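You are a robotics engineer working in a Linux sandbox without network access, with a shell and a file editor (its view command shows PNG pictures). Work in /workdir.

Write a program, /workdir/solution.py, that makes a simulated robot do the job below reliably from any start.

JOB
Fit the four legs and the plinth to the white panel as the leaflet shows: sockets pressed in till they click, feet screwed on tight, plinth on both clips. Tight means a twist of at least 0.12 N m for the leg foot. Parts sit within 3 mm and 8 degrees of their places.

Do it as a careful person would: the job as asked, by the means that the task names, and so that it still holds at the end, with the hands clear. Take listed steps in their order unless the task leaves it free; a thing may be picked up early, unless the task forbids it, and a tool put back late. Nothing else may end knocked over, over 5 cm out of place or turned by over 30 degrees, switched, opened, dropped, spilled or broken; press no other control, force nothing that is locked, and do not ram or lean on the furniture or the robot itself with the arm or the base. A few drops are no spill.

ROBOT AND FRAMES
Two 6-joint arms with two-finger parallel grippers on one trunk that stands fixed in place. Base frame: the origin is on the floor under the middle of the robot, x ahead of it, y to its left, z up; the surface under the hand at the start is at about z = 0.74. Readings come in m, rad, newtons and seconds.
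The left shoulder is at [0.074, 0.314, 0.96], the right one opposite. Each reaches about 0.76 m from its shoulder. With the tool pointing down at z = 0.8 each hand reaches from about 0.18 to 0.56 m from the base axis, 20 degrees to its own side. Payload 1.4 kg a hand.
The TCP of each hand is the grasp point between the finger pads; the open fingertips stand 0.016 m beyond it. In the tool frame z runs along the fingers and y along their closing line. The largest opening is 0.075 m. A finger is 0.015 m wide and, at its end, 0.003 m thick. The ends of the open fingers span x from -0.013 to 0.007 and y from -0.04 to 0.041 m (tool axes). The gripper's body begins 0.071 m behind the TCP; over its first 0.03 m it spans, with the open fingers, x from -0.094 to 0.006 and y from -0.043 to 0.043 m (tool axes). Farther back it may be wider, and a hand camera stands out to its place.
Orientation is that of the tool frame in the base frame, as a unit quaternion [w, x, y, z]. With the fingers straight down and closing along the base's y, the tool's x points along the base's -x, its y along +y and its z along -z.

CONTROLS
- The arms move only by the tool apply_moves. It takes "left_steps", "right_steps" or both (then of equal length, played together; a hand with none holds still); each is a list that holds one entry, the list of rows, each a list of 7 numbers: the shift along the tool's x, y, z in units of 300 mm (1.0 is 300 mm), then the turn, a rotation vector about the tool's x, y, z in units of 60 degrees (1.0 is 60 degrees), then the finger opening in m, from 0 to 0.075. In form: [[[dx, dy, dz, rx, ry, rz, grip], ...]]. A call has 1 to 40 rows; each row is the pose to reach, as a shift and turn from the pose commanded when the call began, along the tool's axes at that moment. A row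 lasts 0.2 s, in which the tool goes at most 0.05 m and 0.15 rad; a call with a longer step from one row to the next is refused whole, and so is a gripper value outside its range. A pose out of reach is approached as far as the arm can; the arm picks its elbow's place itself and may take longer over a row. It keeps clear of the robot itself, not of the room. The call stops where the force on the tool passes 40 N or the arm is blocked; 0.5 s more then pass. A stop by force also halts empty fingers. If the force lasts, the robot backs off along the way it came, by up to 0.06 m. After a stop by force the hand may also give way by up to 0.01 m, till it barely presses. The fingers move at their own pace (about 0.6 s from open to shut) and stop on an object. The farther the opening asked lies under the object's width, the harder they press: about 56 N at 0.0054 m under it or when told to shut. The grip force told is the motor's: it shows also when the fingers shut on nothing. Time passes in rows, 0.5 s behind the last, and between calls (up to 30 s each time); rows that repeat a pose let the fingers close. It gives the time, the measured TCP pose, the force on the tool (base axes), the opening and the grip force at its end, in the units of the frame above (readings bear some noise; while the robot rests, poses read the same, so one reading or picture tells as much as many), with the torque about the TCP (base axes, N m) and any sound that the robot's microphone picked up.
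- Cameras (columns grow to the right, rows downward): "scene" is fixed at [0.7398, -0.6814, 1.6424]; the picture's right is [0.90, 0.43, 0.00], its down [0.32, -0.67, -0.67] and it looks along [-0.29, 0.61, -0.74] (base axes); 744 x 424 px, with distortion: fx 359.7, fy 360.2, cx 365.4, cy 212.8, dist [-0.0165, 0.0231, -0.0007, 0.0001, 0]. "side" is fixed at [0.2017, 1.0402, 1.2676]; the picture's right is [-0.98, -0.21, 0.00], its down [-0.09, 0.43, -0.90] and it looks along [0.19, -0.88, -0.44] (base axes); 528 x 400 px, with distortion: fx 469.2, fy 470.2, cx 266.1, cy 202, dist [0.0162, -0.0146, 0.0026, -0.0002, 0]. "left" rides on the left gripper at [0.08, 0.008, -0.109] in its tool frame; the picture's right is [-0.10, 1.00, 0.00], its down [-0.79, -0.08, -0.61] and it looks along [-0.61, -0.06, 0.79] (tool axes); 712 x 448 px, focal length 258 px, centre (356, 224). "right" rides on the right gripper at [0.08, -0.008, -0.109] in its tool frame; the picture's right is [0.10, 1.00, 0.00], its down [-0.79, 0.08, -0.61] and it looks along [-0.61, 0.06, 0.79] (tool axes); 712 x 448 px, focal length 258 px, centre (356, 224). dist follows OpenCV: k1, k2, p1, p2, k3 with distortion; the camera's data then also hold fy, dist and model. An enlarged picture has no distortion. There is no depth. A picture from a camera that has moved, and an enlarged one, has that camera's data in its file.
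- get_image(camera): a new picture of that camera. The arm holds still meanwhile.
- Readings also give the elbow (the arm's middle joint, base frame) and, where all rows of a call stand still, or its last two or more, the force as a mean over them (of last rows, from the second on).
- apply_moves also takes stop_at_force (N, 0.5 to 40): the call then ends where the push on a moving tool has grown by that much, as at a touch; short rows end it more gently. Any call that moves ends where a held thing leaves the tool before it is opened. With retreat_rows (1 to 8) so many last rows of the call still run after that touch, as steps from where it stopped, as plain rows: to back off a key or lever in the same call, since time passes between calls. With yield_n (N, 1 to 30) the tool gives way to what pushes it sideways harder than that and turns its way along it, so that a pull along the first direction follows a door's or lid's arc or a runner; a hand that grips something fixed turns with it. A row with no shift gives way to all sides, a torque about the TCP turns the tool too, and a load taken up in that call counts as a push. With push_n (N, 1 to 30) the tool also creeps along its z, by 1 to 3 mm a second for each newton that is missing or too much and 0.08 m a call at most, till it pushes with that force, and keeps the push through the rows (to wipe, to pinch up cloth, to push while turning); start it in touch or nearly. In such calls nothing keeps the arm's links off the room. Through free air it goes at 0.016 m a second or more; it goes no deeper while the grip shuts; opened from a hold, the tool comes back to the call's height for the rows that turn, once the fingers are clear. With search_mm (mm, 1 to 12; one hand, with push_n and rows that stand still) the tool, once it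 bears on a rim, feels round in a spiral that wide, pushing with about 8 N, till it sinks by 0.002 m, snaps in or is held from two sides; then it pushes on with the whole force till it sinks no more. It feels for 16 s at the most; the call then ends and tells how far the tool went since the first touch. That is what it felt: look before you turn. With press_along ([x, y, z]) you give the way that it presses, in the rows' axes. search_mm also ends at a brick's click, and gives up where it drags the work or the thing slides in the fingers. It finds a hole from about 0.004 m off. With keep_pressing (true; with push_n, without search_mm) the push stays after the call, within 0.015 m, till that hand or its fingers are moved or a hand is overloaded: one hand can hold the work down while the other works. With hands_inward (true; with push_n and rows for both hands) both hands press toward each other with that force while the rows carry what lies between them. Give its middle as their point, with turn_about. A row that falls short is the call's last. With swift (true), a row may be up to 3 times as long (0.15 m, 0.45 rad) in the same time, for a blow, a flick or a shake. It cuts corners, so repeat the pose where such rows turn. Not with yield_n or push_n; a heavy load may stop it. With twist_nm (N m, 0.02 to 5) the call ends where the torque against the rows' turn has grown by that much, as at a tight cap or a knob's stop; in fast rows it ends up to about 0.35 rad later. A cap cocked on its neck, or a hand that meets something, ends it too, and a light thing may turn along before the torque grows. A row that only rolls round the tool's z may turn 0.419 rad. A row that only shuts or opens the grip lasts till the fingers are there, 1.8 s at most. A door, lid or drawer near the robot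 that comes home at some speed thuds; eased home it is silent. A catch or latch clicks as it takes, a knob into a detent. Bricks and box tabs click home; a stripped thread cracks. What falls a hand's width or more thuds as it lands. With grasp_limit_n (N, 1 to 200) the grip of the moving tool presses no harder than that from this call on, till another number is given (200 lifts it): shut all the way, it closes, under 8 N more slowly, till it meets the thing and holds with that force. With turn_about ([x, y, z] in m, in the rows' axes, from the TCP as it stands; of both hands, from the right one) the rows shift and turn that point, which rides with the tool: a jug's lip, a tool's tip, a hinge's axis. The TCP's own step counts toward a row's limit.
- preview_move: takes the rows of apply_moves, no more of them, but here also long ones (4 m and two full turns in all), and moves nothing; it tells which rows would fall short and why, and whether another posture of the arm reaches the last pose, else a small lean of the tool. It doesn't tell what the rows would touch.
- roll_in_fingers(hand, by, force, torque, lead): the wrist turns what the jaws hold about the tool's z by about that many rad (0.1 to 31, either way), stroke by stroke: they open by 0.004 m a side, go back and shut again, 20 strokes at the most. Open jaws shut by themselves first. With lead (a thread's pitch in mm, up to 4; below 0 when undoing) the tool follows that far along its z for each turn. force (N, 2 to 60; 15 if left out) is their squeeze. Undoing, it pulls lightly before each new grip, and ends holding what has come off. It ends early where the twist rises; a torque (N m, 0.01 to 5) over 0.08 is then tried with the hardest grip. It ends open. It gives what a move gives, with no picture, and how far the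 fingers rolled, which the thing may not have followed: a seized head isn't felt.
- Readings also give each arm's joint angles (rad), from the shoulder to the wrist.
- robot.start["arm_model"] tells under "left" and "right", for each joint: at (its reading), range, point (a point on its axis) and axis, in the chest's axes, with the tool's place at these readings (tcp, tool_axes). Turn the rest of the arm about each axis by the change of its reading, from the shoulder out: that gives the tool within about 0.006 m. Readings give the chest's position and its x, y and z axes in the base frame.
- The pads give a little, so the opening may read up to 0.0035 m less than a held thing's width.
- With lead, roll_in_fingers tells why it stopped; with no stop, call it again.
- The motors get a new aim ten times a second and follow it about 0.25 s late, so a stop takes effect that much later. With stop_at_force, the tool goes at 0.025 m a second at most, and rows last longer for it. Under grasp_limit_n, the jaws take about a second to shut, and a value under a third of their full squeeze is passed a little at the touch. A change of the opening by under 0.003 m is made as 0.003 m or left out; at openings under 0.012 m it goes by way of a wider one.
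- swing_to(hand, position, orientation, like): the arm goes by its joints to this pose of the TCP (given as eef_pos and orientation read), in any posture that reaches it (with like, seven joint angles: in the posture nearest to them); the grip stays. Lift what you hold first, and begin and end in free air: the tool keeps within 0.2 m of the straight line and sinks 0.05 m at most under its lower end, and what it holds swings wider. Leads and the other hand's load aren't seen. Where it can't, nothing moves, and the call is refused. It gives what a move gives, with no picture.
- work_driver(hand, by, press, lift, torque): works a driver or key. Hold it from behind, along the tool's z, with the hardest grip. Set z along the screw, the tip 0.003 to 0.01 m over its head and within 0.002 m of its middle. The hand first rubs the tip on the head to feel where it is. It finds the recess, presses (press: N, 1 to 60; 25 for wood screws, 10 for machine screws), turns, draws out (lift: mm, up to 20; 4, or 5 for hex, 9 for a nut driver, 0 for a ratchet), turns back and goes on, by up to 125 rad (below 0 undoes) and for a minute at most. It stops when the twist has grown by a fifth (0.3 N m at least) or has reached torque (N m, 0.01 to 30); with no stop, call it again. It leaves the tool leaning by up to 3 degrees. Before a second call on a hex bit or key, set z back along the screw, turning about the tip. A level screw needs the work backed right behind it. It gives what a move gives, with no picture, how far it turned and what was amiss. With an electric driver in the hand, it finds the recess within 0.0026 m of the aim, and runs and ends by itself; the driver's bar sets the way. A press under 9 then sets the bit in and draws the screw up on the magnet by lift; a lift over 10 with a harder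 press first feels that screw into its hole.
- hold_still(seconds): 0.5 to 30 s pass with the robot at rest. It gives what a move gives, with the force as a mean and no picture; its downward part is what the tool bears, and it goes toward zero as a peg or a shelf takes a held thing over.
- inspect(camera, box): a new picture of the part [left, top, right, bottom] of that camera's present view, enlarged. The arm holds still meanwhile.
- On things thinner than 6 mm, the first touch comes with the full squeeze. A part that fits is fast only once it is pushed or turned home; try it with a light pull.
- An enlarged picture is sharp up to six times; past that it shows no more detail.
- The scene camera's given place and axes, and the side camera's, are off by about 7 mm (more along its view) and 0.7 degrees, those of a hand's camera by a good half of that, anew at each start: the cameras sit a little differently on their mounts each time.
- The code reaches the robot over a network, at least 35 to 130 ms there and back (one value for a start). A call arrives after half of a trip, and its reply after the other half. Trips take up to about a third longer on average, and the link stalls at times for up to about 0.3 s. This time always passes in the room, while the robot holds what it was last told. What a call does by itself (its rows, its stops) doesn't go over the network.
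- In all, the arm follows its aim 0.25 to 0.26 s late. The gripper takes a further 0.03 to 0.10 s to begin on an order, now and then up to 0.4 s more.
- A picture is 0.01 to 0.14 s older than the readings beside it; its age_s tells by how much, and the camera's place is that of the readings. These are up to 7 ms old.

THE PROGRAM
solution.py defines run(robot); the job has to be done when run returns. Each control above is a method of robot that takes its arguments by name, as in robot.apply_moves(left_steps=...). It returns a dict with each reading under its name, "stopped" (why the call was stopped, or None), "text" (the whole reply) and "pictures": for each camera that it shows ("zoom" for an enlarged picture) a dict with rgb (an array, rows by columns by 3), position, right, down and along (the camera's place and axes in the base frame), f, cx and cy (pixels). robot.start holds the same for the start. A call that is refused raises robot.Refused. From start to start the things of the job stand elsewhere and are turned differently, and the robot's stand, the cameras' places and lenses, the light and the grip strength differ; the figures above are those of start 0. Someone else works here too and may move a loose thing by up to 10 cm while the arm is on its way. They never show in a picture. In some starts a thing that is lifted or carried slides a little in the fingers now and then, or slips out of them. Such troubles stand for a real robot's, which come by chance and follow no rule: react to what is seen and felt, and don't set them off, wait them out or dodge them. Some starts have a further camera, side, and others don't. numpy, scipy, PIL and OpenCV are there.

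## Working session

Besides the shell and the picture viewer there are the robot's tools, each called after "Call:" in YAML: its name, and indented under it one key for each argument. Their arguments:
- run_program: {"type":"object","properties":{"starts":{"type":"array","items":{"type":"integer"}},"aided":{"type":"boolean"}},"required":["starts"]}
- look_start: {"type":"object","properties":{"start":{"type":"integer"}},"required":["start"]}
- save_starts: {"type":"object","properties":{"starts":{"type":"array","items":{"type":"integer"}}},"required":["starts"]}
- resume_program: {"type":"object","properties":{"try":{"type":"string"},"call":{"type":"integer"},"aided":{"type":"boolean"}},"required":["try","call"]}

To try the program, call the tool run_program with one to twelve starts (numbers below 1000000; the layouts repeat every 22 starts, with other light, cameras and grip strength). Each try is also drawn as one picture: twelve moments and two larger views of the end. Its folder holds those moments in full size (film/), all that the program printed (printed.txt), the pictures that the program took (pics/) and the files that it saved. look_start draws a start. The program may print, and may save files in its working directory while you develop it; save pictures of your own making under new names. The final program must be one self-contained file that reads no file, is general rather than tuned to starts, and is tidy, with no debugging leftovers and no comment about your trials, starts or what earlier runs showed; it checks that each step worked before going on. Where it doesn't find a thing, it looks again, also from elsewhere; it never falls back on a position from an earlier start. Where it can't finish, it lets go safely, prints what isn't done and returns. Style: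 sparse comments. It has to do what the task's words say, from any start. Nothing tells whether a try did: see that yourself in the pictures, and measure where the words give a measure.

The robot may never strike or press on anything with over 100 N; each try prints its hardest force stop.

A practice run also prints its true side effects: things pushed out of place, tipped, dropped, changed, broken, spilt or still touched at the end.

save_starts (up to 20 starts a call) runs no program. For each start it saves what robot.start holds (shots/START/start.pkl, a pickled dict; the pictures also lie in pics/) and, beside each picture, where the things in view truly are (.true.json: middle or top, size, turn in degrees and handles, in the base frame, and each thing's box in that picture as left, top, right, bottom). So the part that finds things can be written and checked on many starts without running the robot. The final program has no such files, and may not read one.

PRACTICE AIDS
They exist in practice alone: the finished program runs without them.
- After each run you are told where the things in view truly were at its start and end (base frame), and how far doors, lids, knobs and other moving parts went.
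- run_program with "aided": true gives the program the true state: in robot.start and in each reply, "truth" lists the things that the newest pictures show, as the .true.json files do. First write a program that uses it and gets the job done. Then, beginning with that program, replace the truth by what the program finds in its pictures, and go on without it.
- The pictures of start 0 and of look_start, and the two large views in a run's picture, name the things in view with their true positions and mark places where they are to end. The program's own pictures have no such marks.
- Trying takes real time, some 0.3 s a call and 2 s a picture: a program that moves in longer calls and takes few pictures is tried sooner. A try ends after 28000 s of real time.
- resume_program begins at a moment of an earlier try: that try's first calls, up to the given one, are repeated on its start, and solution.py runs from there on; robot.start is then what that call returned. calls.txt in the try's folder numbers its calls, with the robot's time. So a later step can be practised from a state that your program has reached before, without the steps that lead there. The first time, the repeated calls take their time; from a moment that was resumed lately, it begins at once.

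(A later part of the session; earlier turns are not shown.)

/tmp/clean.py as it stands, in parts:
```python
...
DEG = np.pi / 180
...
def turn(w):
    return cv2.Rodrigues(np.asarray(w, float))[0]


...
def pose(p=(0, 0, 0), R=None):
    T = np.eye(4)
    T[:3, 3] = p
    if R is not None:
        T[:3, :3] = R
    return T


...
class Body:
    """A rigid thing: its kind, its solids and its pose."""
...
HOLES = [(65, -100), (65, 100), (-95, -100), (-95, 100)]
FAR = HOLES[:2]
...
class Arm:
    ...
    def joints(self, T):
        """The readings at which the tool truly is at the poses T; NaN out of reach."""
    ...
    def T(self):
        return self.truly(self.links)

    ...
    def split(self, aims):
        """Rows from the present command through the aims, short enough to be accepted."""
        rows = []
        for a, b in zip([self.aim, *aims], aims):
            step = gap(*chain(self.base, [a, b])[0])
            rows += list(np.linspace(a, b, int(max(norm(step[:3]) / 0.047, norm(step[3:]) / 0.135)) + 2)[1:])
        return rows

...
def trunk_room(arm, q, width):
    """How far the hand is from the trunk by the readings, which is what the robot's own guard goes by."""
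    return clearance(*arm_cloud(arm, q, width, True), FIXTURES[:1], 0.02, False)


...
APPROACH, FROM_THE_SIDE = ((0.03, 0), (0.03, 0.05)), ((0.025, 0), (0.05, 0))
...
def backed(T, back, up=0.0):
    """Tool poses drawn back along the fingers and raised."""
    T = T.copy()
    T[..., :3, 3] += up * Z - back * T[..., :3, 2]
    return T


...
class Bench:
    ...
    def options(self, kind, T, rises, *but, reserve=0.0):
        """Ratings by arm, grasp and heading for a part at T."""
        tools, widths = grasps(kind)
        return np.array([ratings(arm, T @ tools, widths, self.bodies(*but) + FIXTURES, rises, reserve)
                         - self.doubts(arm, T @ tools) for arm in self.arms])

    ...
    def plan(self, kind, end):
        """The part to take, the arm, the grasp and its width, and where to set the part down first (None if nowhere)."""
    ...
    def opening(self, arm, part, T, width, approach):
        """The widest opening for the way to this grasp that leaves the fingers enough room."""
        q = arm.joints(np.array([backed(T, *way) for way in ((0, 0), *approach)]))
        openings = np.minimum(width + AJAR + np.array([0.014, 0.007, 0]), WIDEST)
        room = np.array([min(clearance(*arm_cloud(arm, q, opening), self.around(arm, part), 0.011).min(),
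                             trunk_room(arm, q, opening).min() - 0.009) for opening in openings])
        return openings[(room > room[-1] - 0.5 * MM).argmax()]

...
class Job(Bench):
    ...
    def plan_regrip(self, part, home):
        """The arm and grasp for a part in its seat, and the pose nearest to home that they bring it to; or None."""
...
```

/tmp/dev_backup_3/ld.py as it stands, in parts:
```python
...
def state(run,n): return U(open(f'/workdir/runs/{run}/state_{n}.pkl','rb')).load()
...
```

```bash
cd /workdir/dev; cat > t29.py <<'EOF'
exec(open('ld.py').read())
import time
logs=[]
def log(*a): logs.append(a)
for run,n,by in (('068_start55',352,70),('068_start51',368,70),('068_start53',397,-70),('068_start48',466,4),('068_start48',466,0)):
    B=state(run,n)[0];hole=FAR[0]
    clip=Body('clip',B.home('clip',hole));clip.fitted=True;B.things.append(clip);B.legs[hole]['clip']=clip
    home=B.home('clip',hole)@pose(R=turn(Z*by*DEG));t=time.time()
    arm,tool,width,goal=B.plan_regrip(clip,home)
    print(run,logs[-1],'tilt %.0f'%(np.arccos(-tool[2,2])/DEG),'%.1fs'%(time.time()-t),B.opening(arm,clip,clip.T@tool,width,APPROACH))
B=state('068_start50',int([l for l in open('/workdir/runs/068_start50/log.txt') if 'checkpoint' in l and 'fault' in l][0].split()[2]))[0];B.failed=[]
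end=B.options('socket',B.home('socket',HOLES[3]),(0.005,0.02,0.07),reserve=.3).max(2)
part,arm,tool,width,stop=B.plan('socket',end);print(logs[-1]);o=B.opening(arm,part,part.T@tool,width,APPROACH);print(o,trunk_room(arm,arm.joints(np.array([backed(part.T@tool,*w) for w in ((0,0),*APPROACH)])),o))
EOF
python3 t29.py; python3 clean.py; cp -r /workdir/dev /tmp/dev_backup_4
```

```text
068_start55 ('regrip', 'right', '70 of 70', '1.22') tilt 42 5.9s 0.074
068_start51 ('regrip', 'right', '70 of 70', '0.74') tilt 42 0.5s 0.074
068_start53 ('regrip', 'right', '-70 of -70', '0.86') tilt 50 0.4s 0.075
068_start48 ('regrip', 'right', '4 of 4', '1.92') tilt 42 0.1s 0.075
068_start48 ('regrip', 'right', '0 of 0', '1.95') tilt 42 0.1s 0.074
('plan', 'socket', 'value 3.10', 'left', array([0.2223, 0.2813, 0.7608]), 'lean 0', 'tilt 10', None)
0.061 [0.0145 0.0168 0.0172]
unused top: []
undefined: []
unused attrs: []
unused in edges 266 ['eye']
long: []
2606 lines
```

Call:
run_program:
  starts: [20,21,56,57,58,59,60,61,62,63,70,72]

```text
start 20: the program ran to its end; ended at 2489 s after 1537 calls; force stops 0; side effects: none; picture: runs/069_start20/film.png
truly, at the start (base frame, m): leg tube middle [0.498, 0.524, 0.803], turned 37.0 degrees; leg tube middle [0.512, 0.38, 0.803], turned 168.0 degrees; leg tube middle [0.593, 0.333, 0.803], turned 49.0 degrees; leg tube middle [0.482, 0.293, 0.803], turned -81.0 degrees; plinth clip middle [0.57, 0.208, 0.748], turned 74.0 degrees; plinth clip middle [0.632, 0.455, 0.748], turned -144.0 degrees; plinth board middle [0.432, -0.397, 0.82], turned -174.0 degrees; leg socket middle [0.242, 0.312, 0.76], turned 89.0 degrees; leg socket middle [0.306, 0.226, 0.767], turned -90.0 degrees; leg socket middle [0.394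, 0.314, 0.767], turned -90.0 degrees; leg socket middle [0.398, 0.444, 0.76], turned -144.0 degrees; leg foot middle [0.296, -0.231, 0.762], turned -75.0 degrees; leg foot middle [0.519, -0.535, 0.762], turned 127.0 degrees; leg foot middle [0.288, -0.325, 0.762], turned 179.0 degrees; leg foot middle [0.514, -0.293, 0.762], turned 140.0 degrees; end unit floor middle [0.41, 0.0, 0.749], turned -90.0 degrees
truly, at the end (base frame, m): leg tube middle [0.27, -0.079, 0.825], turned -154.0 degrees; leg tube middle [0.296, 0.12, 0.825], turned 36.0 degrees; leg tube middle [0.429, -0.099, 0.825], turned -103.0 degrees; leg tube middle [0.454, 0.1, 0.825], turned 161.0 degrees; plinth clip middle [0.435, -0.1, 0.796], turned -98.0 degrees; plinth clip middle [0.46, 0.099, 0.796], turned -97.0 degrees; plinth board middle [0.48, -0.004, 0.83], turned -97.0 degrees; leg socket middle [0.296, 0.12, 0.767], turned -31.0 degrees; leg socket middle [0.454, 0.1, 0.767], turned -170.0 degrees; leg socket middle [0.429, -0.099, 0.767], turned -151.0 degrees; leg socket middle [0.271, -0.079, 0.767], turned 126.0 degrees; leg foot middle [0.454, 0.1, 0.886], turned -137.0 degrees; leg foot middle [0.429, -0.099, 0.886], turned 73.0 degrees; leg foot middle [0.296, 0.12, 0.886], turned -143.0 degrees; leg foot middle [0.27, -0.079, 0.886], turned 71.0 degrees; plinth rest middle [0.433, -0.401, 0.757], turned -84.0 degrees
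All steps are done.

start 21: the program ran to its end; ended at 2372 s after 1455 calls; force stops 0; side effects: none; picture: runs/069_start21/film.png
truly, at the start (base frame, m): leg tube middle [0.666, 0.426, 0.803], turned 8.0 degrees; leg tube middle [0.311, 0.527, 0.803], turned 34.0 degrees; leg tube middle [0.596, 0.2, 0.803], turned 175.0 degrees; leg tube middle [0.504, 0.334, 0.803], turned 37.0 degrees; plinth clip middle [0.438, 0.553, 0.748], turned -135.0 degrees; plinth clip middle [0.526, 0.261, 0.748], turned 152.0 degrees; plinth board middle [0.46, -0.38, 0.82], turned 175.0 degrees; leg socket middle [0.556, 0.42, 0.76], turned 125.0 degrees; leg socket middle [0.336, 0.452, 0.76], turned 69.0 degrees; leg socket middle [0.566, 0.551, 0.76], turned 159.0 degrees; leg socket middle [0.386, 0.265, 0.767], turned -94.0 degrees; leg foot middle [0.297, -0.168, 0.762], turned 152.0 degrees; leg foot middle [0.284, -0.256, 0.762], turned 174.0 degrees; leg foot middle [0.464, -0.163, 0.768], turned -91.0 degrees; leg foot middle [0.662, -0.122, 0.762], turned -7.0 degrees; end unit floor middle [0.41, 0.05, 0.749], turned -90.0 degrees
truly, at the end (base frame, m): leg tube middle [0.298, 0.164, 0.825], turned -131.0 degrees; leg tube middle [0.457, 0.147, 0.825], turned -114.0 degrees; leg tube middle [0.435, -0.052, 0.825], turned 64.0 degrees; leg tube middle [0.276, -0.034, 0.825], turned -114.0 degrees; plinth clip middle [0.441, -0.053, 0.796], turned -97.0 degrees; plinth clip middle [0.463, 0.146, 0.796], turned -96.0 degrees; plinth board middle [0.484, 0.043, 0.83], turned -96.0 degrees; leg socket middle [0.298, 0.164, 0.768], turned 68.0 degrees; leg socket middle [0.276, -0.035, 0.768], turned 48.0 degrees; leg socket middle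 [0.435, -0.052, 0.767], turned 83.0 degrees; leg socket middle [0.457, 0.147, 0.767], turned -62.0 degrees; leg foot middle [0.457, 0.147, 0.886], turned 107.0 degrees; leg foot middle [0.276, -0.034, 0.886], turned 65.0 degrees; leg foot middle [0.435, -0.052, 0.886], turned -163.0 degrees; leg foot middle [0.298, 0.164, 0.886], turned -46.0 degrees; socket block middle [0.346, 0.312, 0.749], turned -94.0 degrees
fit clip (far left leg): the fingers missed the clip
fit plinth: a part slipped out of the fingers
All steps are done.

start 56: the program ran to its end; ended at 2237 s after 1325 calls; force stops 0; side effects: none; picture: runs/069_start56/film.png
truly, at the start (base frame, m): leg tube middle [0.566, 0.473, 0.803], turned -6.0 degrees; leg tube middle [0.541, 0.35, 0.803], turned -29.0 degrees; leg tube middle [0.501, 0.412, 0.803], turned 178.0 degrees; leg tube middle [0.59, 0.174, 0.803], turned -109.0 degrees; plinth clip middle [0.462, 0.501, 0.748], turned 64.0 degrees; plinth clip middle [0.66, -0.011, 0.748], turned 90.0 degrees; plinth board middle [0.434, -0.375, 0.82], turned 176.0 degrees; leg socket middle [0.291, 0.361, 0.767], turned -95.0 degrees; leg socket middle [0.382, 0.547, 0.76], turned -92.0 degrees; leg socket middle [0.361, 0.457, 0.76], turned 75.0 degrees; leg socket middle [0.48, 0.264, 0.76], turned -120.0 degrees; leg foot middle [0.371, -0.171, 0.768], turned -90.0 degrees; leg foot middle [0.371, -0.259, 0.768], turned -90.0 degrees; leg foot middle [0.282, -0.27, 0.762], turned -152.0 degrees; leg foot middle [0.639, -0.182, 0.762], turned 50.0 degrees; socket block middle [0.331, 0.313, 0.749], turned -95.0 degrees
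truly, at the end (base frame, m): leg tube middle [0.274, -0.041, 0.825], turned -176.0 degrees; leg tube middle [0.457, 0.138, 0.825], turned -151.0 degrees; leg tube middle [0.433, -0.061, 0.825], turned 31.0 degrees; leg tube middle [0.299, 0.157, 0.825], turned 132.0 degrees; plinth clip middle [0.44, -0.061, 0.796], turned -98.0 degrees; plinth clip middle [0.463, 0.137, 0.796], turned -96.0 degrees; plinth board middle [0.484, 0.034, 0.83], turned -96.0 degrees; leg socket middle [0.299, 0.157, 0.767], turned -154.0 degrees; leg socket middle [0.458, 0.138, 0.767], turned -180.0 degrees; leg socket middle [0.275, -0.041, 0.768], turned -14.0 degrees; leg socket middle [0.434, -0.061, 0.767], turned -161.0 degrees; leg foot middle [0.457, 0.138, 0.886], turned -152.0 degrees; leg foot middle [0.433, -0.061, 0.886], turned -149.0 degrees; leg foot middle [0.273, -0.041, 0.886], turned 110.0 degrees; leg foot middle [0.299, 0.157, 0.886], turned 11.0 degrees; socket block middle [0.331, 0.313, 0.749], turned -95.0 degrees
All steps are done.

start 57: the program ran to its end; ended at 2461 s after 1470 calls; force stops 0; side effects: none; picture: runs/069_start57/film.png
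truly, at the start (base frame, m): leg tube middle [0.286, 0.438, 0.803], turned -1.0 degrees; leg tube middle [0.563, 0.267, 0.803], turned -160.0 degrees; leg tube middle [0.681, 0.435, 0.803], turned -176.0 degrees; leg tube middle [0.562, 0.456, 0.803], turned -83.0 degrees; plinth clip middle [0.502, 0.344, 0.748], turned 112.0 degrees; plinth clip middle [0.483, 0.255, 0.748], turned 179.0 degrees; plinth board middle [0.439, -0.395, 0.82], turned -162.0 degrees; leg socket middle [0.258, 0.359, 0.761], turned -81.0 degrees; leg socket middle [0.306, 0.276, 0.767], turned -90.0 degrees; leg socket middle [0.432, 0.605, 0.76], turned -60.0 degrees; leg socket middle [0.412, 0.489, 0.76], turned 106.0 degrees; leg foot middle [0.31, -0.148, 0.762], turned 179.0 degrees; leg foot middle [0.295, -0.253, 0.762], turned 28.0 degrees; leg foot middle [0.471, -0.199, 0.768], turned -91.0 degrees; leg foot middle [0.557, -0.155, 0.762], turned -90.0 degrees; socket block middle [0.35, 0.32, 0.749], turned -90.0 degrees
truly, at the end (base frame, m): leg tube middle [0.448, 0.146, 0.825], turned -156.0 degrees; leg tube middle [0.258, -0.027, 0.825], turned 56.0 degrees; leg tube middle [0.29, 0.17, 0.825], turned 27.0 degrees; leg tube middle [0.417, -0.052, 0.825], turned 137.0 degrees; plinth clip middle [0.423, -0.052, 0.796], turned -96.0 degrees; plinth clip middle [0.455, 0.145, 0.796], turned -96.0 degrees; plinth board middle [0.471, 0.042, 0.83], turned -99.0 degrees; leg socket middle [0.29, 0.171, 0.767], turned 160.0 degrees; leg socket middle [0.448, 0.145, 0.767], turned -108.0 degrees; leg socket middle [0.416, -0.052, 0.767], turned -153.0 degrees; leg socket middle [0.258, -0.027, 0.768], turned 5.0 degrees; leg foot middle [0.448, 0.146, 0.886], turned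 131.0 degrees; leg foot middle [0.29, 0.17, 0.886], turned -91.0 degrees; leg foot middle [0.258, -0.027, 0.886], turned -157.0 degrees; leg foot middle [0.417, -0.052, 0.886], turned -164.0 degrees; socket block middle [0.35, 0.321, 0.749], turned -90.0 degrees
fit foot (near left leg): the fingers missed the foot
All steps are done.

start 58: the program ran to its end; ended at 2529 s after 1552 calls; force stops 0; side effects: none; picture: runs/069_start58/film.png
truly, at the start (base frame, m): leg tube middle [0.282, 0.352, 0.803], turned 4.0 degrees; leg tube middle [0.253, 0.472, 0.803], turned 67.0 degrees; leg tube middle [0.511, 0.451, 0.803], turned 60.0 degrees; leg tube middle [0.56, 0.362, 0.803], turned 132.0 degrees; plinth clip middle [0.478, 0.279, 0.748], turned -84.0 degrees; plinth clip middle [0.485, 0.182, 0.748], turned -64.0 degrees; plinth board middle [0.543, -0.483, 0.82], turned -160.0 degrees; leg socket middle [0.251, 0.244, 0.761], turned -53.0 degrees; leg socket middle [0.416, 0.435, 0.76], turned 40.0 degrees; leg socket middle [0.378, 0.333, 0.76], turned -55.0 degrees; leg socket middle [0.394, 0.176, 0.767], turned -90.0 degrees; leg foot middle [0.271, -0.386, 0.762], turned 58.0 degrees; leg foot middle [0.274, -0.291, 0.762], turned 100.0 degrees; leg foot middle [0.459, -0.271, 0.768], turned -90.0 degrees; leg foot middle [0.623, -0.182, 0.762], turned -55.0 degrees; foot block middle [0.415, -0.315, 0.752], turned -90.0 degrees
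truly, at the end (base frame, m): leg tube middle [0.293, 0.067, 0.825], turned -175.0 degrees; leg tube middle [0.264, -0.131, 0.825], turned -146.0 degrees; leg tube middle [0.423, -0.153, 0.825], turned -100.0 degrees; leg tube middle [0.451, 0.045, 0.825], turned 4.0 degrees; plinth clip middle [0.429, -0.154, 0.796], turned -98.0 degrees; plinth clip middle [0.457, 0.044, 0.796], turned -98.0 degrees; plinth board middle [0.474, -0.059, 0.83], turned -98.0 degrees; leg socket middle [0.293, 0.067, 0.767], turned -147.0 degrees; leg socket middle [0.265, -0.131, 0.768], turned -41.0 degrees; leg socket middle [0.451, 0.045, 0.768], turned 125.0 degrees; leg socket middle [0.423, -0.153, 0.767], turned -128.0 degrees; leg foot middle [0.263, -0.131, 0.886], turned 57.0 degrees; leg foot middle [0.293, 0.067, 0.886], turned 1.0 degrees; leg foot middle [0.423, -0.153, 0.886], turned -155.0 degrees; leg foot middle [0.451, 0.045, 0.886], turned -114.0 degrees; foot block middle [0.415, -0.316, 0.752], turned -90.0 degrees
fit foot (near left leg): no foot is to be seen
All steps are done.

start 59: the program ran to its end; ended at 2399 s after 1410 calls; force stops 0; side effects: none; picture: runs/069_start59/film.png
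truly, at the start (base frame, m): leg tube middle [0.264, 0.275, 0.803], turned 70.0 degrees; leg tube middle [0.454, 0.407, 0.803], turned 25.0 degrees; leg tube middle [0.522, 0.29, 0.803], turned -163.0 degrees; leg tube middle [0.543, 0.231, 0.803], turned 166.0 degrees; plinth clip middle [0.278, 0.367, 0.748], turned 146.0 degrees; plinth clip middle [0.519, 0.105, 0.748], turned -25.0 degrees; plinth board middle [0.442, -0.525, 0.82], turned -169.0 degrees; leg socket middle [0.286, 0.189, 0.767], turned -92.0 degrees; leg socket middle [0.446, 0.304, 0.76], turned -97.0 degrees; leg socket middle [0.374, 0.186, 0.767], turned -92.0 degrees; leg socket middle [0.54, 0.435, 0.76], turned 45.0 degrees; leg foot middle [0.588, -0.325, 0.762], turned -69.0 degrees; leg foot middle [0.574, -0.407, 0.762], turned -102.0 degrees; leg foot middle [0.295, -0.434, 0.762], turned -163.0 degrees; leg foot middle [0.27, -0.306, 0.762], turned -116.0 degrees; foot block middle [0.415, -0.365, 0.752], turned -90.0 degrees
truly, at the end (base frame, m): leg tube middle [0.414, -0.228, 0.825], turned -81.0 degrees; leg tube middle [0.452, -0.032, 0.825], turned -132.0 degrees; leg tube middle [0.257, -0.198, 0.825], turned 71.0 degrees; leg tube middle [0.295, -0.002, 0.825], turned 3.0 degrees; plinth clip middle [0.458, -0.033, 0.796], turned -101.0 degrees; plinth clip middle [0.422, -0.23, 0.796], turned -100.0 degrees; plinth board middle [0.472, -0.136, 0.83], turned -101.0 degrees; leg socket middle [0.257, -0.198, 0.768], turned -145.0 degrees; leg socket middle [0.295, -0.002, 0.767], turned -151.0 degrees; leg socket middle [0.415, -0.228, 0.767], turned -155.0 degrees; leg socket middle [0.452, -0.032, 0.767], turned 13.0 degrees; leg foot middle [0.452, -0.032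, 0.886], turned -132.0 degrees; leg foot middle [0.414, -0.228, 0.886], turned -170.0 degrees; leg foot middle [0.256, -0.198, 0.886], turned -170.0 degrees; leg foot middle [0.295, -0.002, 0.886], turned 127.0 degrees; foot block middle [0.415, -0.366, 0.752], turned -90.0 degrees
fit socket (far right leg): the fingers don't get round the socket
All steps are done.

start 60: the program ran to its end; ended at 2353 s after 1455 calls; force stops 0; side effects: none; picture: runs/069_start60/film.png
truly, at the start (base frame, m): leg tube middle [0.582, 0.261, 0.803], turned 27.0 degrees; leg tube middle [0.589, 0.452, 0.803], turned -88.0 degrees; leg tube middle [0.566, 0.528, 0.803], turned -40.0 degrees; leg tube middle [0.375, 0.538, 0.803], turned -135.0 degrees; plinth clip middle [0.477, 0.367, 0.748], turned -94.0 degrees; plinth clip middle [0.289, 0.556, 0.748], turned 61.0 degrees; plinth board middle [0.46, -0.351, 0.82], turned 173.0 degrees; leg socket middle [0.306, 0.364, 0.767], turned -90.0 degrees; leg socket middle [0.561, 0.363, 0.76], turned 152.0 degrees; leg socket middle [0.447, 0.45, 0.76], turned -72.0 degrees; leg socket middle [0.244, 0.276, 0.76], turned -13.0 degrees; leg foot middle [0.614, -0.009, 0.762], turned 128.0 degrees; leg foot middle [0.269, -0.189, 0.762], turned 76.0 degrees; leg foot middle [0.373, -0.455, 0.762], turned 111.0 degrees; leg foot middle [0.6, -0.215, 0.762], turned 154.0 degrees; socket block middle [0.35, 0.32, 0.749], turned -90.0 degrees
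truly, at the end (base frame, m): leg tube middle [0.454, 0.142, 0.825], turned -68.0 degrees; leg tube middle [0.268, -0.034, 0.825], turned 109.0 degrees; leg tube middle [0.296, 0.164, 0.825], turned -180.0 degrees; leg tube middle [0.427, -0.056, 0.825], turned 56.0 degrees; plinth clip middle [0.434, -0.056, 0.796], turned -98.0 degrees; plinth clip middle [0.461, 0.142, 0.796], turned -97.0 degrees; plinth board middle [0.479, 0.037, 0.83], turned -98.0 degrees; leg socket middle [0.455, 0.142, 0.767], turned -128.0 degrees; leg socket middle [0.427, -0.056, 0.767], turned 91.0 degrees; leg socket middle [0.296, 0.164, 0.768], turned -141.0 degrees; leg socket middle [0.269, -0.034, 0.768], turned 68.0 degrees; leg foot middle [0.296, 0.164, 0.886], turned 64.0 degrees; leg foot middle [0.454, 0.142, 0.886], turned 41.0 degrees; leg foot middle [0.268, -0.034, 0.886], turned 88.0 degrees; leg foot middle [0.427, -0.056, 0.886], turned 82.0 degrees; socket block middle [0.35, 0.32, 0.749], turned -90.0 degrees
fit socket (far left leg): the fingers missed the socket
All steps are done.

start 61: the program ran to its end; ended at 2082 s after 1239 calls; force stops 0; side effects: none; picture: runs/069_start61/film.png
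truly, at the start (base frame, m): leg tube middle [0.334, 0.517, 0.803], turned -3.0 degrees; leg tube middle [0.389, 0.577, 0.803], turned 111.0 degrees; leg tube middle [0.454, 0.575, 0.803], turned 131.0 degrees; leg tube middle [0.579, 0.53, 0.803], turned 84.0 degrees; plinth clip middle [0.589, 0.438, 0.748], turned -129.0 degrees; plinth clip middle [0.581, 0.333, 0.748], turned -126.0 degrees; plinth board middle [0.587, -0.332, 0.82], turned -155.0 degrees; leg socket middle [0.327, 0.432, 0.761], turned -24.0 degrees; leg socket middle [0.375, 0.317, 0.767], turned -96.0 degrees; leg socket middle [0.495, 0.499, 0.76], turned 85.0 degrees; leg socket middle [0.462, 0.309, 0.767], turned -96.0 degrees; leg foot middle [0.457, -0.119, 0.768], turned -87.0 degrees; leg foot middle [0.461, -0.206, 0.768], turned -87.0 degrees; leg foot middle [0.356, -0.105, 0.762], turned 65.0 degrees; leg foot middle [0.374, -0.246, 0.762], turned -99.0 degrees; socket block middle [0.423, 0.357, 0.749], turned -96.0 degrees
truly, at the end (base frame, m): leg tube middle [0.505, 0.181, 0.825], turned -158.0 degrees; leg tube middle [0.35, 0.216, 0.825], turned -24.0 degrees; leg tube middle [0.306, 0.021, 0.825], turned -58.0 degrees; leg tube middle [0.462, -0.014, 0.825], turned -93.0 degrees; plinth clip middle [0.511, 0.18, 0.796], turned -103.0 degrees; plinth clip middle [0.468, -0.015, 0.796], turned -102.0 degrees; plinth board middle [0.521, 0.077, 0.83], turned -103.0 degrees; leg socket middle [0.35, 0.216, 0.768], turned -46.0 degrees; leg socket middle [0.306, 0.021, 0.768], turned -161.0 degrees; leg socket middle [0.462, -0.014, 0.767], turned 11.0 degrees; leg socket middle [0.506, 0.181, 0.768], turned -120.0 degrees; leg foot middle [0.505, 0.181, 0.886],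 turned -155.0 degrees; leg foot middle [0.35, 0.216, 0.886], turned -141.0 degrees; leg foot middle [0.462, -0.014, 0.886], turned -43.0 degrees; leg foot middle [0.306, 0.021, 0.887], turned -153.0 degrees; socket block middle [0.423, 0.358, 0.749], turned -96.0 degrees
All steps are done.

start 62: the program ran to its end; ended at 2493 s after 1487 calls; force stops 0; side effects: none; picture: runs/069_start62/film.png
truly, at the start (base frame, m): leg tube middle [0.347, 0.449, 0.803], turned -87.0 degrees; leg tube middle [0.388, 0.54, 0.803], turned 12.0 degrees; leg tube middle [0.612, 0.362, 0.803], turned -7.0 degrees; leg tube middle [0.552, 0.325, 0.803], turned 90.0 degrees; plinth clip middle [0.54, 0.414, 0.748], turned -140.0 degrees; plinth clip middle [0.643, 0.434, 0.748], turned 3.0 degrees; plinth board middle [0.541, -0.424, 0.82], turned 177.0 degrees; leg socket middle [0.297, 0.316, 0.761], turned -78.0 degrees; leg socket middle [0.449, 0.212, 0.767], turned -12.0 degrees; leg socket middle [0.565, 0.226, 0.76], turned 123.0 degrees; leg socket middle [0.457, 0.407, 0.76], turned 77.0 degrees; leg foot middle [0.435, -0.229, 0.768], turned -84.0 degrees; leg foot middle [0.726, -0.22, 0.762], turned 37.0 degrees; leg foot middle [0.327, -0.287, 0.762], turned 138.0 degrees; leg foot middle [0.532, -0.307, 0.768], turned -84.0 degrees; end unit floor middle [0.46, 0.0, 0.749], turned -90.0 degrees
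truly, at the end (base frame, m): leg tube middle [0.503, 0.083, 0.825], turned 128.0 degrees; leg tube middle [0.473, -0.114, 0.825], turned -167.0 degrees; leg tube middle [0.314, -0.09, 0.825], turned -162.0 degrees; leg tube middle [0.346, 0.107, 0.825], turned -51.0 degrees; plinth clip middle [0.509, 0.082, 0.796], turned -99.0 degrees; plinth clip middle [0.479, -0.115, 0.796], turned -100.0 degrees; plinth board middle [0.526, -0.021, 0.83], turned -99.0 degrees; leg socket middle [0.346, 0.108, 0.768], turned 159.0 degrees; leg socket middle [0.473, -0.115, 0.767], turned -53.0 degrees; leg socket middle [0.504, 0.083, 0.768], turned 104.0 degrees; leg socket middle [0.315, -0.09, 0.768], turned -4.0 degrees; leg foot middle [0.473, -0.114, 0.886], turned -168.0 degrees; leg foot middle [0.346, 0.107, 0.886], turned -23.0 degrees; leg foot middle [0.503, 0.083, 0.886], turned 97.0 degrees; leg foot middle [0.314, -0.091, 0.886], turned -148.0 degrees; socket block middle [0.406, 0.257, 0.749], turned -92.0 degrees
All steps are done.

start 63: the program ran to its end; ended at 2530 s after 1593 calls; force stops 0; side effects: none; picture: runs/069_start63/film.png
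truly, at the start (base frame, m): leg tube middle [0.474, 0.419, 0.803], turned 120.0 degrees; leg tube middle [0.407, 0.299, 0.803], turned -144.0 degrees; leg tube middle [0.554, 0.359, 0.803], turned -108.0 degrees; leg tube middle [0.531, 0.222, 0.803], turned 96.0 degrees; plinth clip middle [0.624, 0.13, 0.748], turned 164.0 degrees; plinth clip middle [0.538, 0.118, 0.748], turned -176.0 degrees; plinth board middle [0.482, -0.495, 0.82], turned 175.0 degrees; leg socket middle [0.295, 0.195, 0.76], turned -140.0 degrees; leg socket middle [0.353, 0.402, 0.76], turned 30.0 degrees; leg socket middle [0.678, 0.285, 0.76], turned 72.0 degrees; leg socket middle [0.444, 0.126, 0.767], turned -90.0 degrees; leg foot middle [0.621, -0.384, 0.762], turned -92.0 degrees; leg foot middle [0.364, -0.641, 0.762], turned 139.0 degrees; leg foot middle [0.504, -0.31, 0.768], turned -88.0 degrees; leg foot middle [0.33, -0.41, 0.762], turned -83.0 degrees; end unit floor middle [0.46, -0.1, 0.749], turned -90.0 degrees
truly, at the end (base frame, m): leg tube middle [0.503, 0.003, 0.825], turned -39.0 degrees; leg tube middle [0.321, -0.176, 0.825], turned 57.0 degrees; leg tube middle [0.345, 0.022, 0.825], turned 115.0 degrees; leg tube middle [0.479, -0.196, 0.825], turned -39.0 degrees; plinth clip middle [0.509, 0.002, 0.796], turned -97.0 degrees; plinth clip middle [0.485, -0.197, 0.796], turned -97.0 degrees; plinth board middle [0.529, -0.102, 0.83], turned -97.0 degrees; leg socket middle [0.344, 0.022, 0.768], turned -168.0 degrees; leg socket middle [0.503, 0.003, 0.767], turned -26.0 degrees; leg socket middle [0.32, -0.176, 0.767], turned 6.0 degrees; leg socket middle [0.479, -0.196, 0.767], turned -137.0 degrees; leg foot middle [0.503, 0.003, 0.886], turned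 -161.0 degrees; leg foot middle [0.479, -0.196, 0.886], turned 99.0 degrees; leg foot middle [0.345, 0.022, 0.886], turned -126.0 degrees; leg foot middle [0.321, -0.176, 0.886], turned -160.0 degrees; plinth rest middle [0.482, -0.499, 0.757], turned -95.0 degrees
All steps are done.

start 70: the program ran to its end; ended at 2342 s after 1435 calls; force stops 0; side effects: none; picture: runs/069_start70/film.png
truly, at the start (base frame, m): leg tube middle [0.306, 0.46, 0.803], turned -144.0 degrees; leg tube middle [0.573, 0.162, 0.803], turned 27.0 degrees; leg tube middle [0.368, 0.37, 0.803], turned 178.0 degrees; leg tube middle [0.569, 0.236, 0.803], turned 177.0 degrees; plinth clip middle [0.494, 0.242, 0.748], turned -36.0 degrees; plinth clip middle [0.489, 0.155, 0.748], turned -66.0 degrees; plinth board middle [0.415, -0.456, 0.82], turned -180.0 degrees; leg socket middle [0.388, 0.501, 0.76], turned -120.0 degrees; leg socket middle [0.253, 0.174, 0.761], turned -133.0 degrees; leg socket middle [0.482, 0.465, 0.76], turned 120.0 degrees; leg socket middle [0.5, 0.337, 0.76], turned 108.0 degrees; leg foot middle [0.274, -0.326, 0.762], turned 29.0 degrees; leg foot middle [0.323, -0.578, 0.762], turned -94.0 degrees; leg foot middle [0.595, -0.378, 0.762], turned 102.0 degrees; leg foot middle [0.648, -0.177, 0.762], turned 48.0 degrees; plinth rest middle [0.415, -0.46, 0.757], turned -90.0 degrees
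truly, at the end (base frame, m): leg tube middle [0.298, 0.066, 0.825], turned 48.0 degrees; leg tube middle [0.433, -0.151, 0.825], turned -98.0 degrees; leg tube middle [0.456, 0.048, 0.825], turned 51.0 degrees; leg tube middle [0.273, -0.132, 0.825], turned 44.0 degrees; plinth clip middle [0.462, 0.047, 0.796], turned -97.0 degrees; plinth clip middle [0.439, -0.152, 0.796], turned -97.0 degrees; plinth board middle [0.483, -0.057, 0.83], turned -97.0 degrees; leg socket middle [0.274, -0.132, 0.768], turned -179.0 degrees; leg socket middle [0.298, 0.067, 0.767], turned 108.0 degrees; leg socket middle [0.457, 0.048, 0.767], turned 66.0 degrees; leg socket middle [0.433, -0.151, 0.767], turned 41.0 degrees; leg foot middle [0.298, 0.066, 0.886], turned 62.0 degrees; leg foot middle [0.273, -0.132, 0.886], turned -109.0 degrees; leg foot middle [0.433, -0.151, 0.886], turned 46.0 degrees; leg foot middle [0.456, 0.048, 0.886], turned -18.0 degrees; plinth rest middle [0.415, -0.46, 0.757], turned -90.0 degrees
All steps are done.

start 72: the program ran to its end; ended at 2476 s after 1502 calls; force stops 0; side effects: none; picture: runs/069_start72/film.png
truly, at the start (base frame, m): leg tube middle [0.314, 0.447, 0.803], turned 21.0 degrees; leg tube middle [0.583, 0.369, 0.803], turned -14.0 degrees; leg tube middle [0.452, 0.396, 0.803], turned 18.0 degrees; leg tube middle [0.542, 0.279, 0.803], turned 168.0 degrees; plinth clip middle [0.465, 0.507, 0.748], turned 4.0 degrees; plinth clip middle [0.538, 0.159, 0.748], turned -48.0 degrees; plinth board middle [0.486, -0.499, 0.82], turned 165.0 degrees; leg socket middle [0.223, 0.279, 0.76], turned 113.0 degrees; leg socket middle [0.344, 0.181, 0.767], turned -89.0 degrees; leg socket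 middle [0.431, 0.271, 0.767], turned -89.0 degrees; leg socket middle [0.432, 0.183, 0.767], turned -89.0 degrees; leg foot middle [0.263, -0.291, 0.762], turned 179.0 degrees; leg foot middle [0.365, -0.352, 0.768], turned -88.0 degrees; leg foot middle [0.558, -0.358, 0.762], turned -116.0 degrees; leg foot middle [0.647, -0.216, 0.762], turned -32.0 degrees; foot block middle [0.407, -0.307, 0.752], turned -88.0 degrees
truly, at the end (base frame, m): leg tube middle [0.299, 0.073, 0.825], turned -148.0 degrees; leg tube middle [0.437, -0.143, 0.825], turned -162.0 degrees; leg tube middle [0.458, 0.056, 0.825], turned -106.0 degrees; leg tube middle [0.277, -0.126, 0.825], turned 17.0 degrees; plinth clip middle [0.443, -0.144, 0.796], turned -96.0 degrees; plinth clip middle [0.464, 0.055, 0.796], turned -96.0 degrees; plinth board middle [0.486, -0.049, 0.83], turned -96.0 degrees; leg socket middle [0.299, 0.073, 0.767], turned 159.0 degrees; leg socket middle [0.437, -0.143, 0.767], turned -136.0 degrees; leg socket middle [0.278, -0.126, 0.768], turned -145.0 degrees; leg socket middle [0.458, 0.056, 0.767], turned -108.0 degrees; leg foot middle [0.458, 0.056, 0.886], turned 145.0 degrees; leg foot middle [0.277, -0.125, 0.886], turned -136.0 degrees; leg foot middle [0.437, -0.143, 0.886], turned -162.0 degrees; leg foot middle [0.299, 0.073, 0.886], turned -103.0 degrees; foot block middle [0.407, -0.306, 0.752], turned -88.0 degrees
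All steps are done.
```

```bash
cd /workdir/dev; cat chk2.py; cat > /tmp/in.txt <<'EOF'
20 296 120 454 100 429 -99 271 -79 480 -4
21 298 164 276 -35 435 -52 457 147 484 43
56 299 157 458 138 275 -41 434 -61 484 34
57 290 171 448 145 416 -52 258 -27 471 42
58 293 67 265 -131 451 45 423 -153 474 -59
59 257 -198 295 -2 415 -228 452 -32 472 -136
60 455 142 427 -56 296 164 269 -34 479 37
61 350 216 306 21 462 -14 506 181 521 77
62 346 108 473 -115 504 83 315 -90 526 -21
63 344 22 503 3 320 -176 479 -196 529 -102
70 274 -132 298 67 457 48 433 -151 483 -57
72 299 73 437 -143 278 -126 458 56 486 -49
EOF
python3 chk2.py < /tmp/in.txt; ls ../runs/069_start21 ../runs/069_start21/film
```

```text
import sys,numpy as np
# line: name, four socket xy (mm), plinth xy (mm)
H=np.array([(65,-100),(65,100),(-95,-100),(-95,100)],float)
for l in sys.stdin:
    v=l.split();S=np.array(v[1:9],float).reshape(4,2);P=np.array(v[9:11],float);c=S.mean(0)
    best=min(((np.linalg.norm((S-c)[:,None]-((H-H.mean(0))@np.array([[np.cos(a),np.sin(a)],[-np.sin(a),np.cos(a)]]))[None],axis=2).min(1)**2).sum(),a) for a in np.radians(np.arange(-25,25,.02)))
    a=best[1];R=np.array([[np.cos(a),np.sin(a)],[-np.sin(a),np.cos(a)]]);d=(P-c)@R.T+H.mean(0)-[104.3,0]
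    print(v[0],'yaw %.1f'%np.degrees(a),'plinth off',d.round(1),'%.1f'%np.hypot(*d))
20 yaw -7.2 plinth off [-0.9  0.3] 1.0
21 yaw -6.2 plinth off [-1.1 -0.2] 1.1
56 yaw -6.9 plinth off [-0.9  0.1] 0.9
57 yaw -9.2 plinth off [-0.1  1.8] 1.8
58 yaw -8.0 plinth off [-2.2  0.3] 2.2
59 yaw -10.8 plinth off [-0.2  1.4] 1.4
60 yaw -7.9 plinth off [-0.8 -0.7] 1.1
61 yaw -12.7 plinth off [-1.8  1.8] 2.6
62 yaw -8.9 plinth off [-1.5  0.8] 1.7
63 yaw -6.9 plinth off [-0.8 -0.9] 1.2
70 yaw -6.9 plinth off [-0.8 -0.9] 1.2
72 yaw -6.1 plinth off [-0.5 -1.5] 1.5
../runs/069_start21:
calls.txt
film
film.png
pics
printed.txt
solution.py

../runs/069_start21/film:
00_0s.png
01_49s.png
02_122s.png
03_217s.png
04_340s.png
05_524s.png
06_807s.png
07_996s.png
08_1227s.png
09_1511s.png
10_2064s.png
11_2372s.png
```

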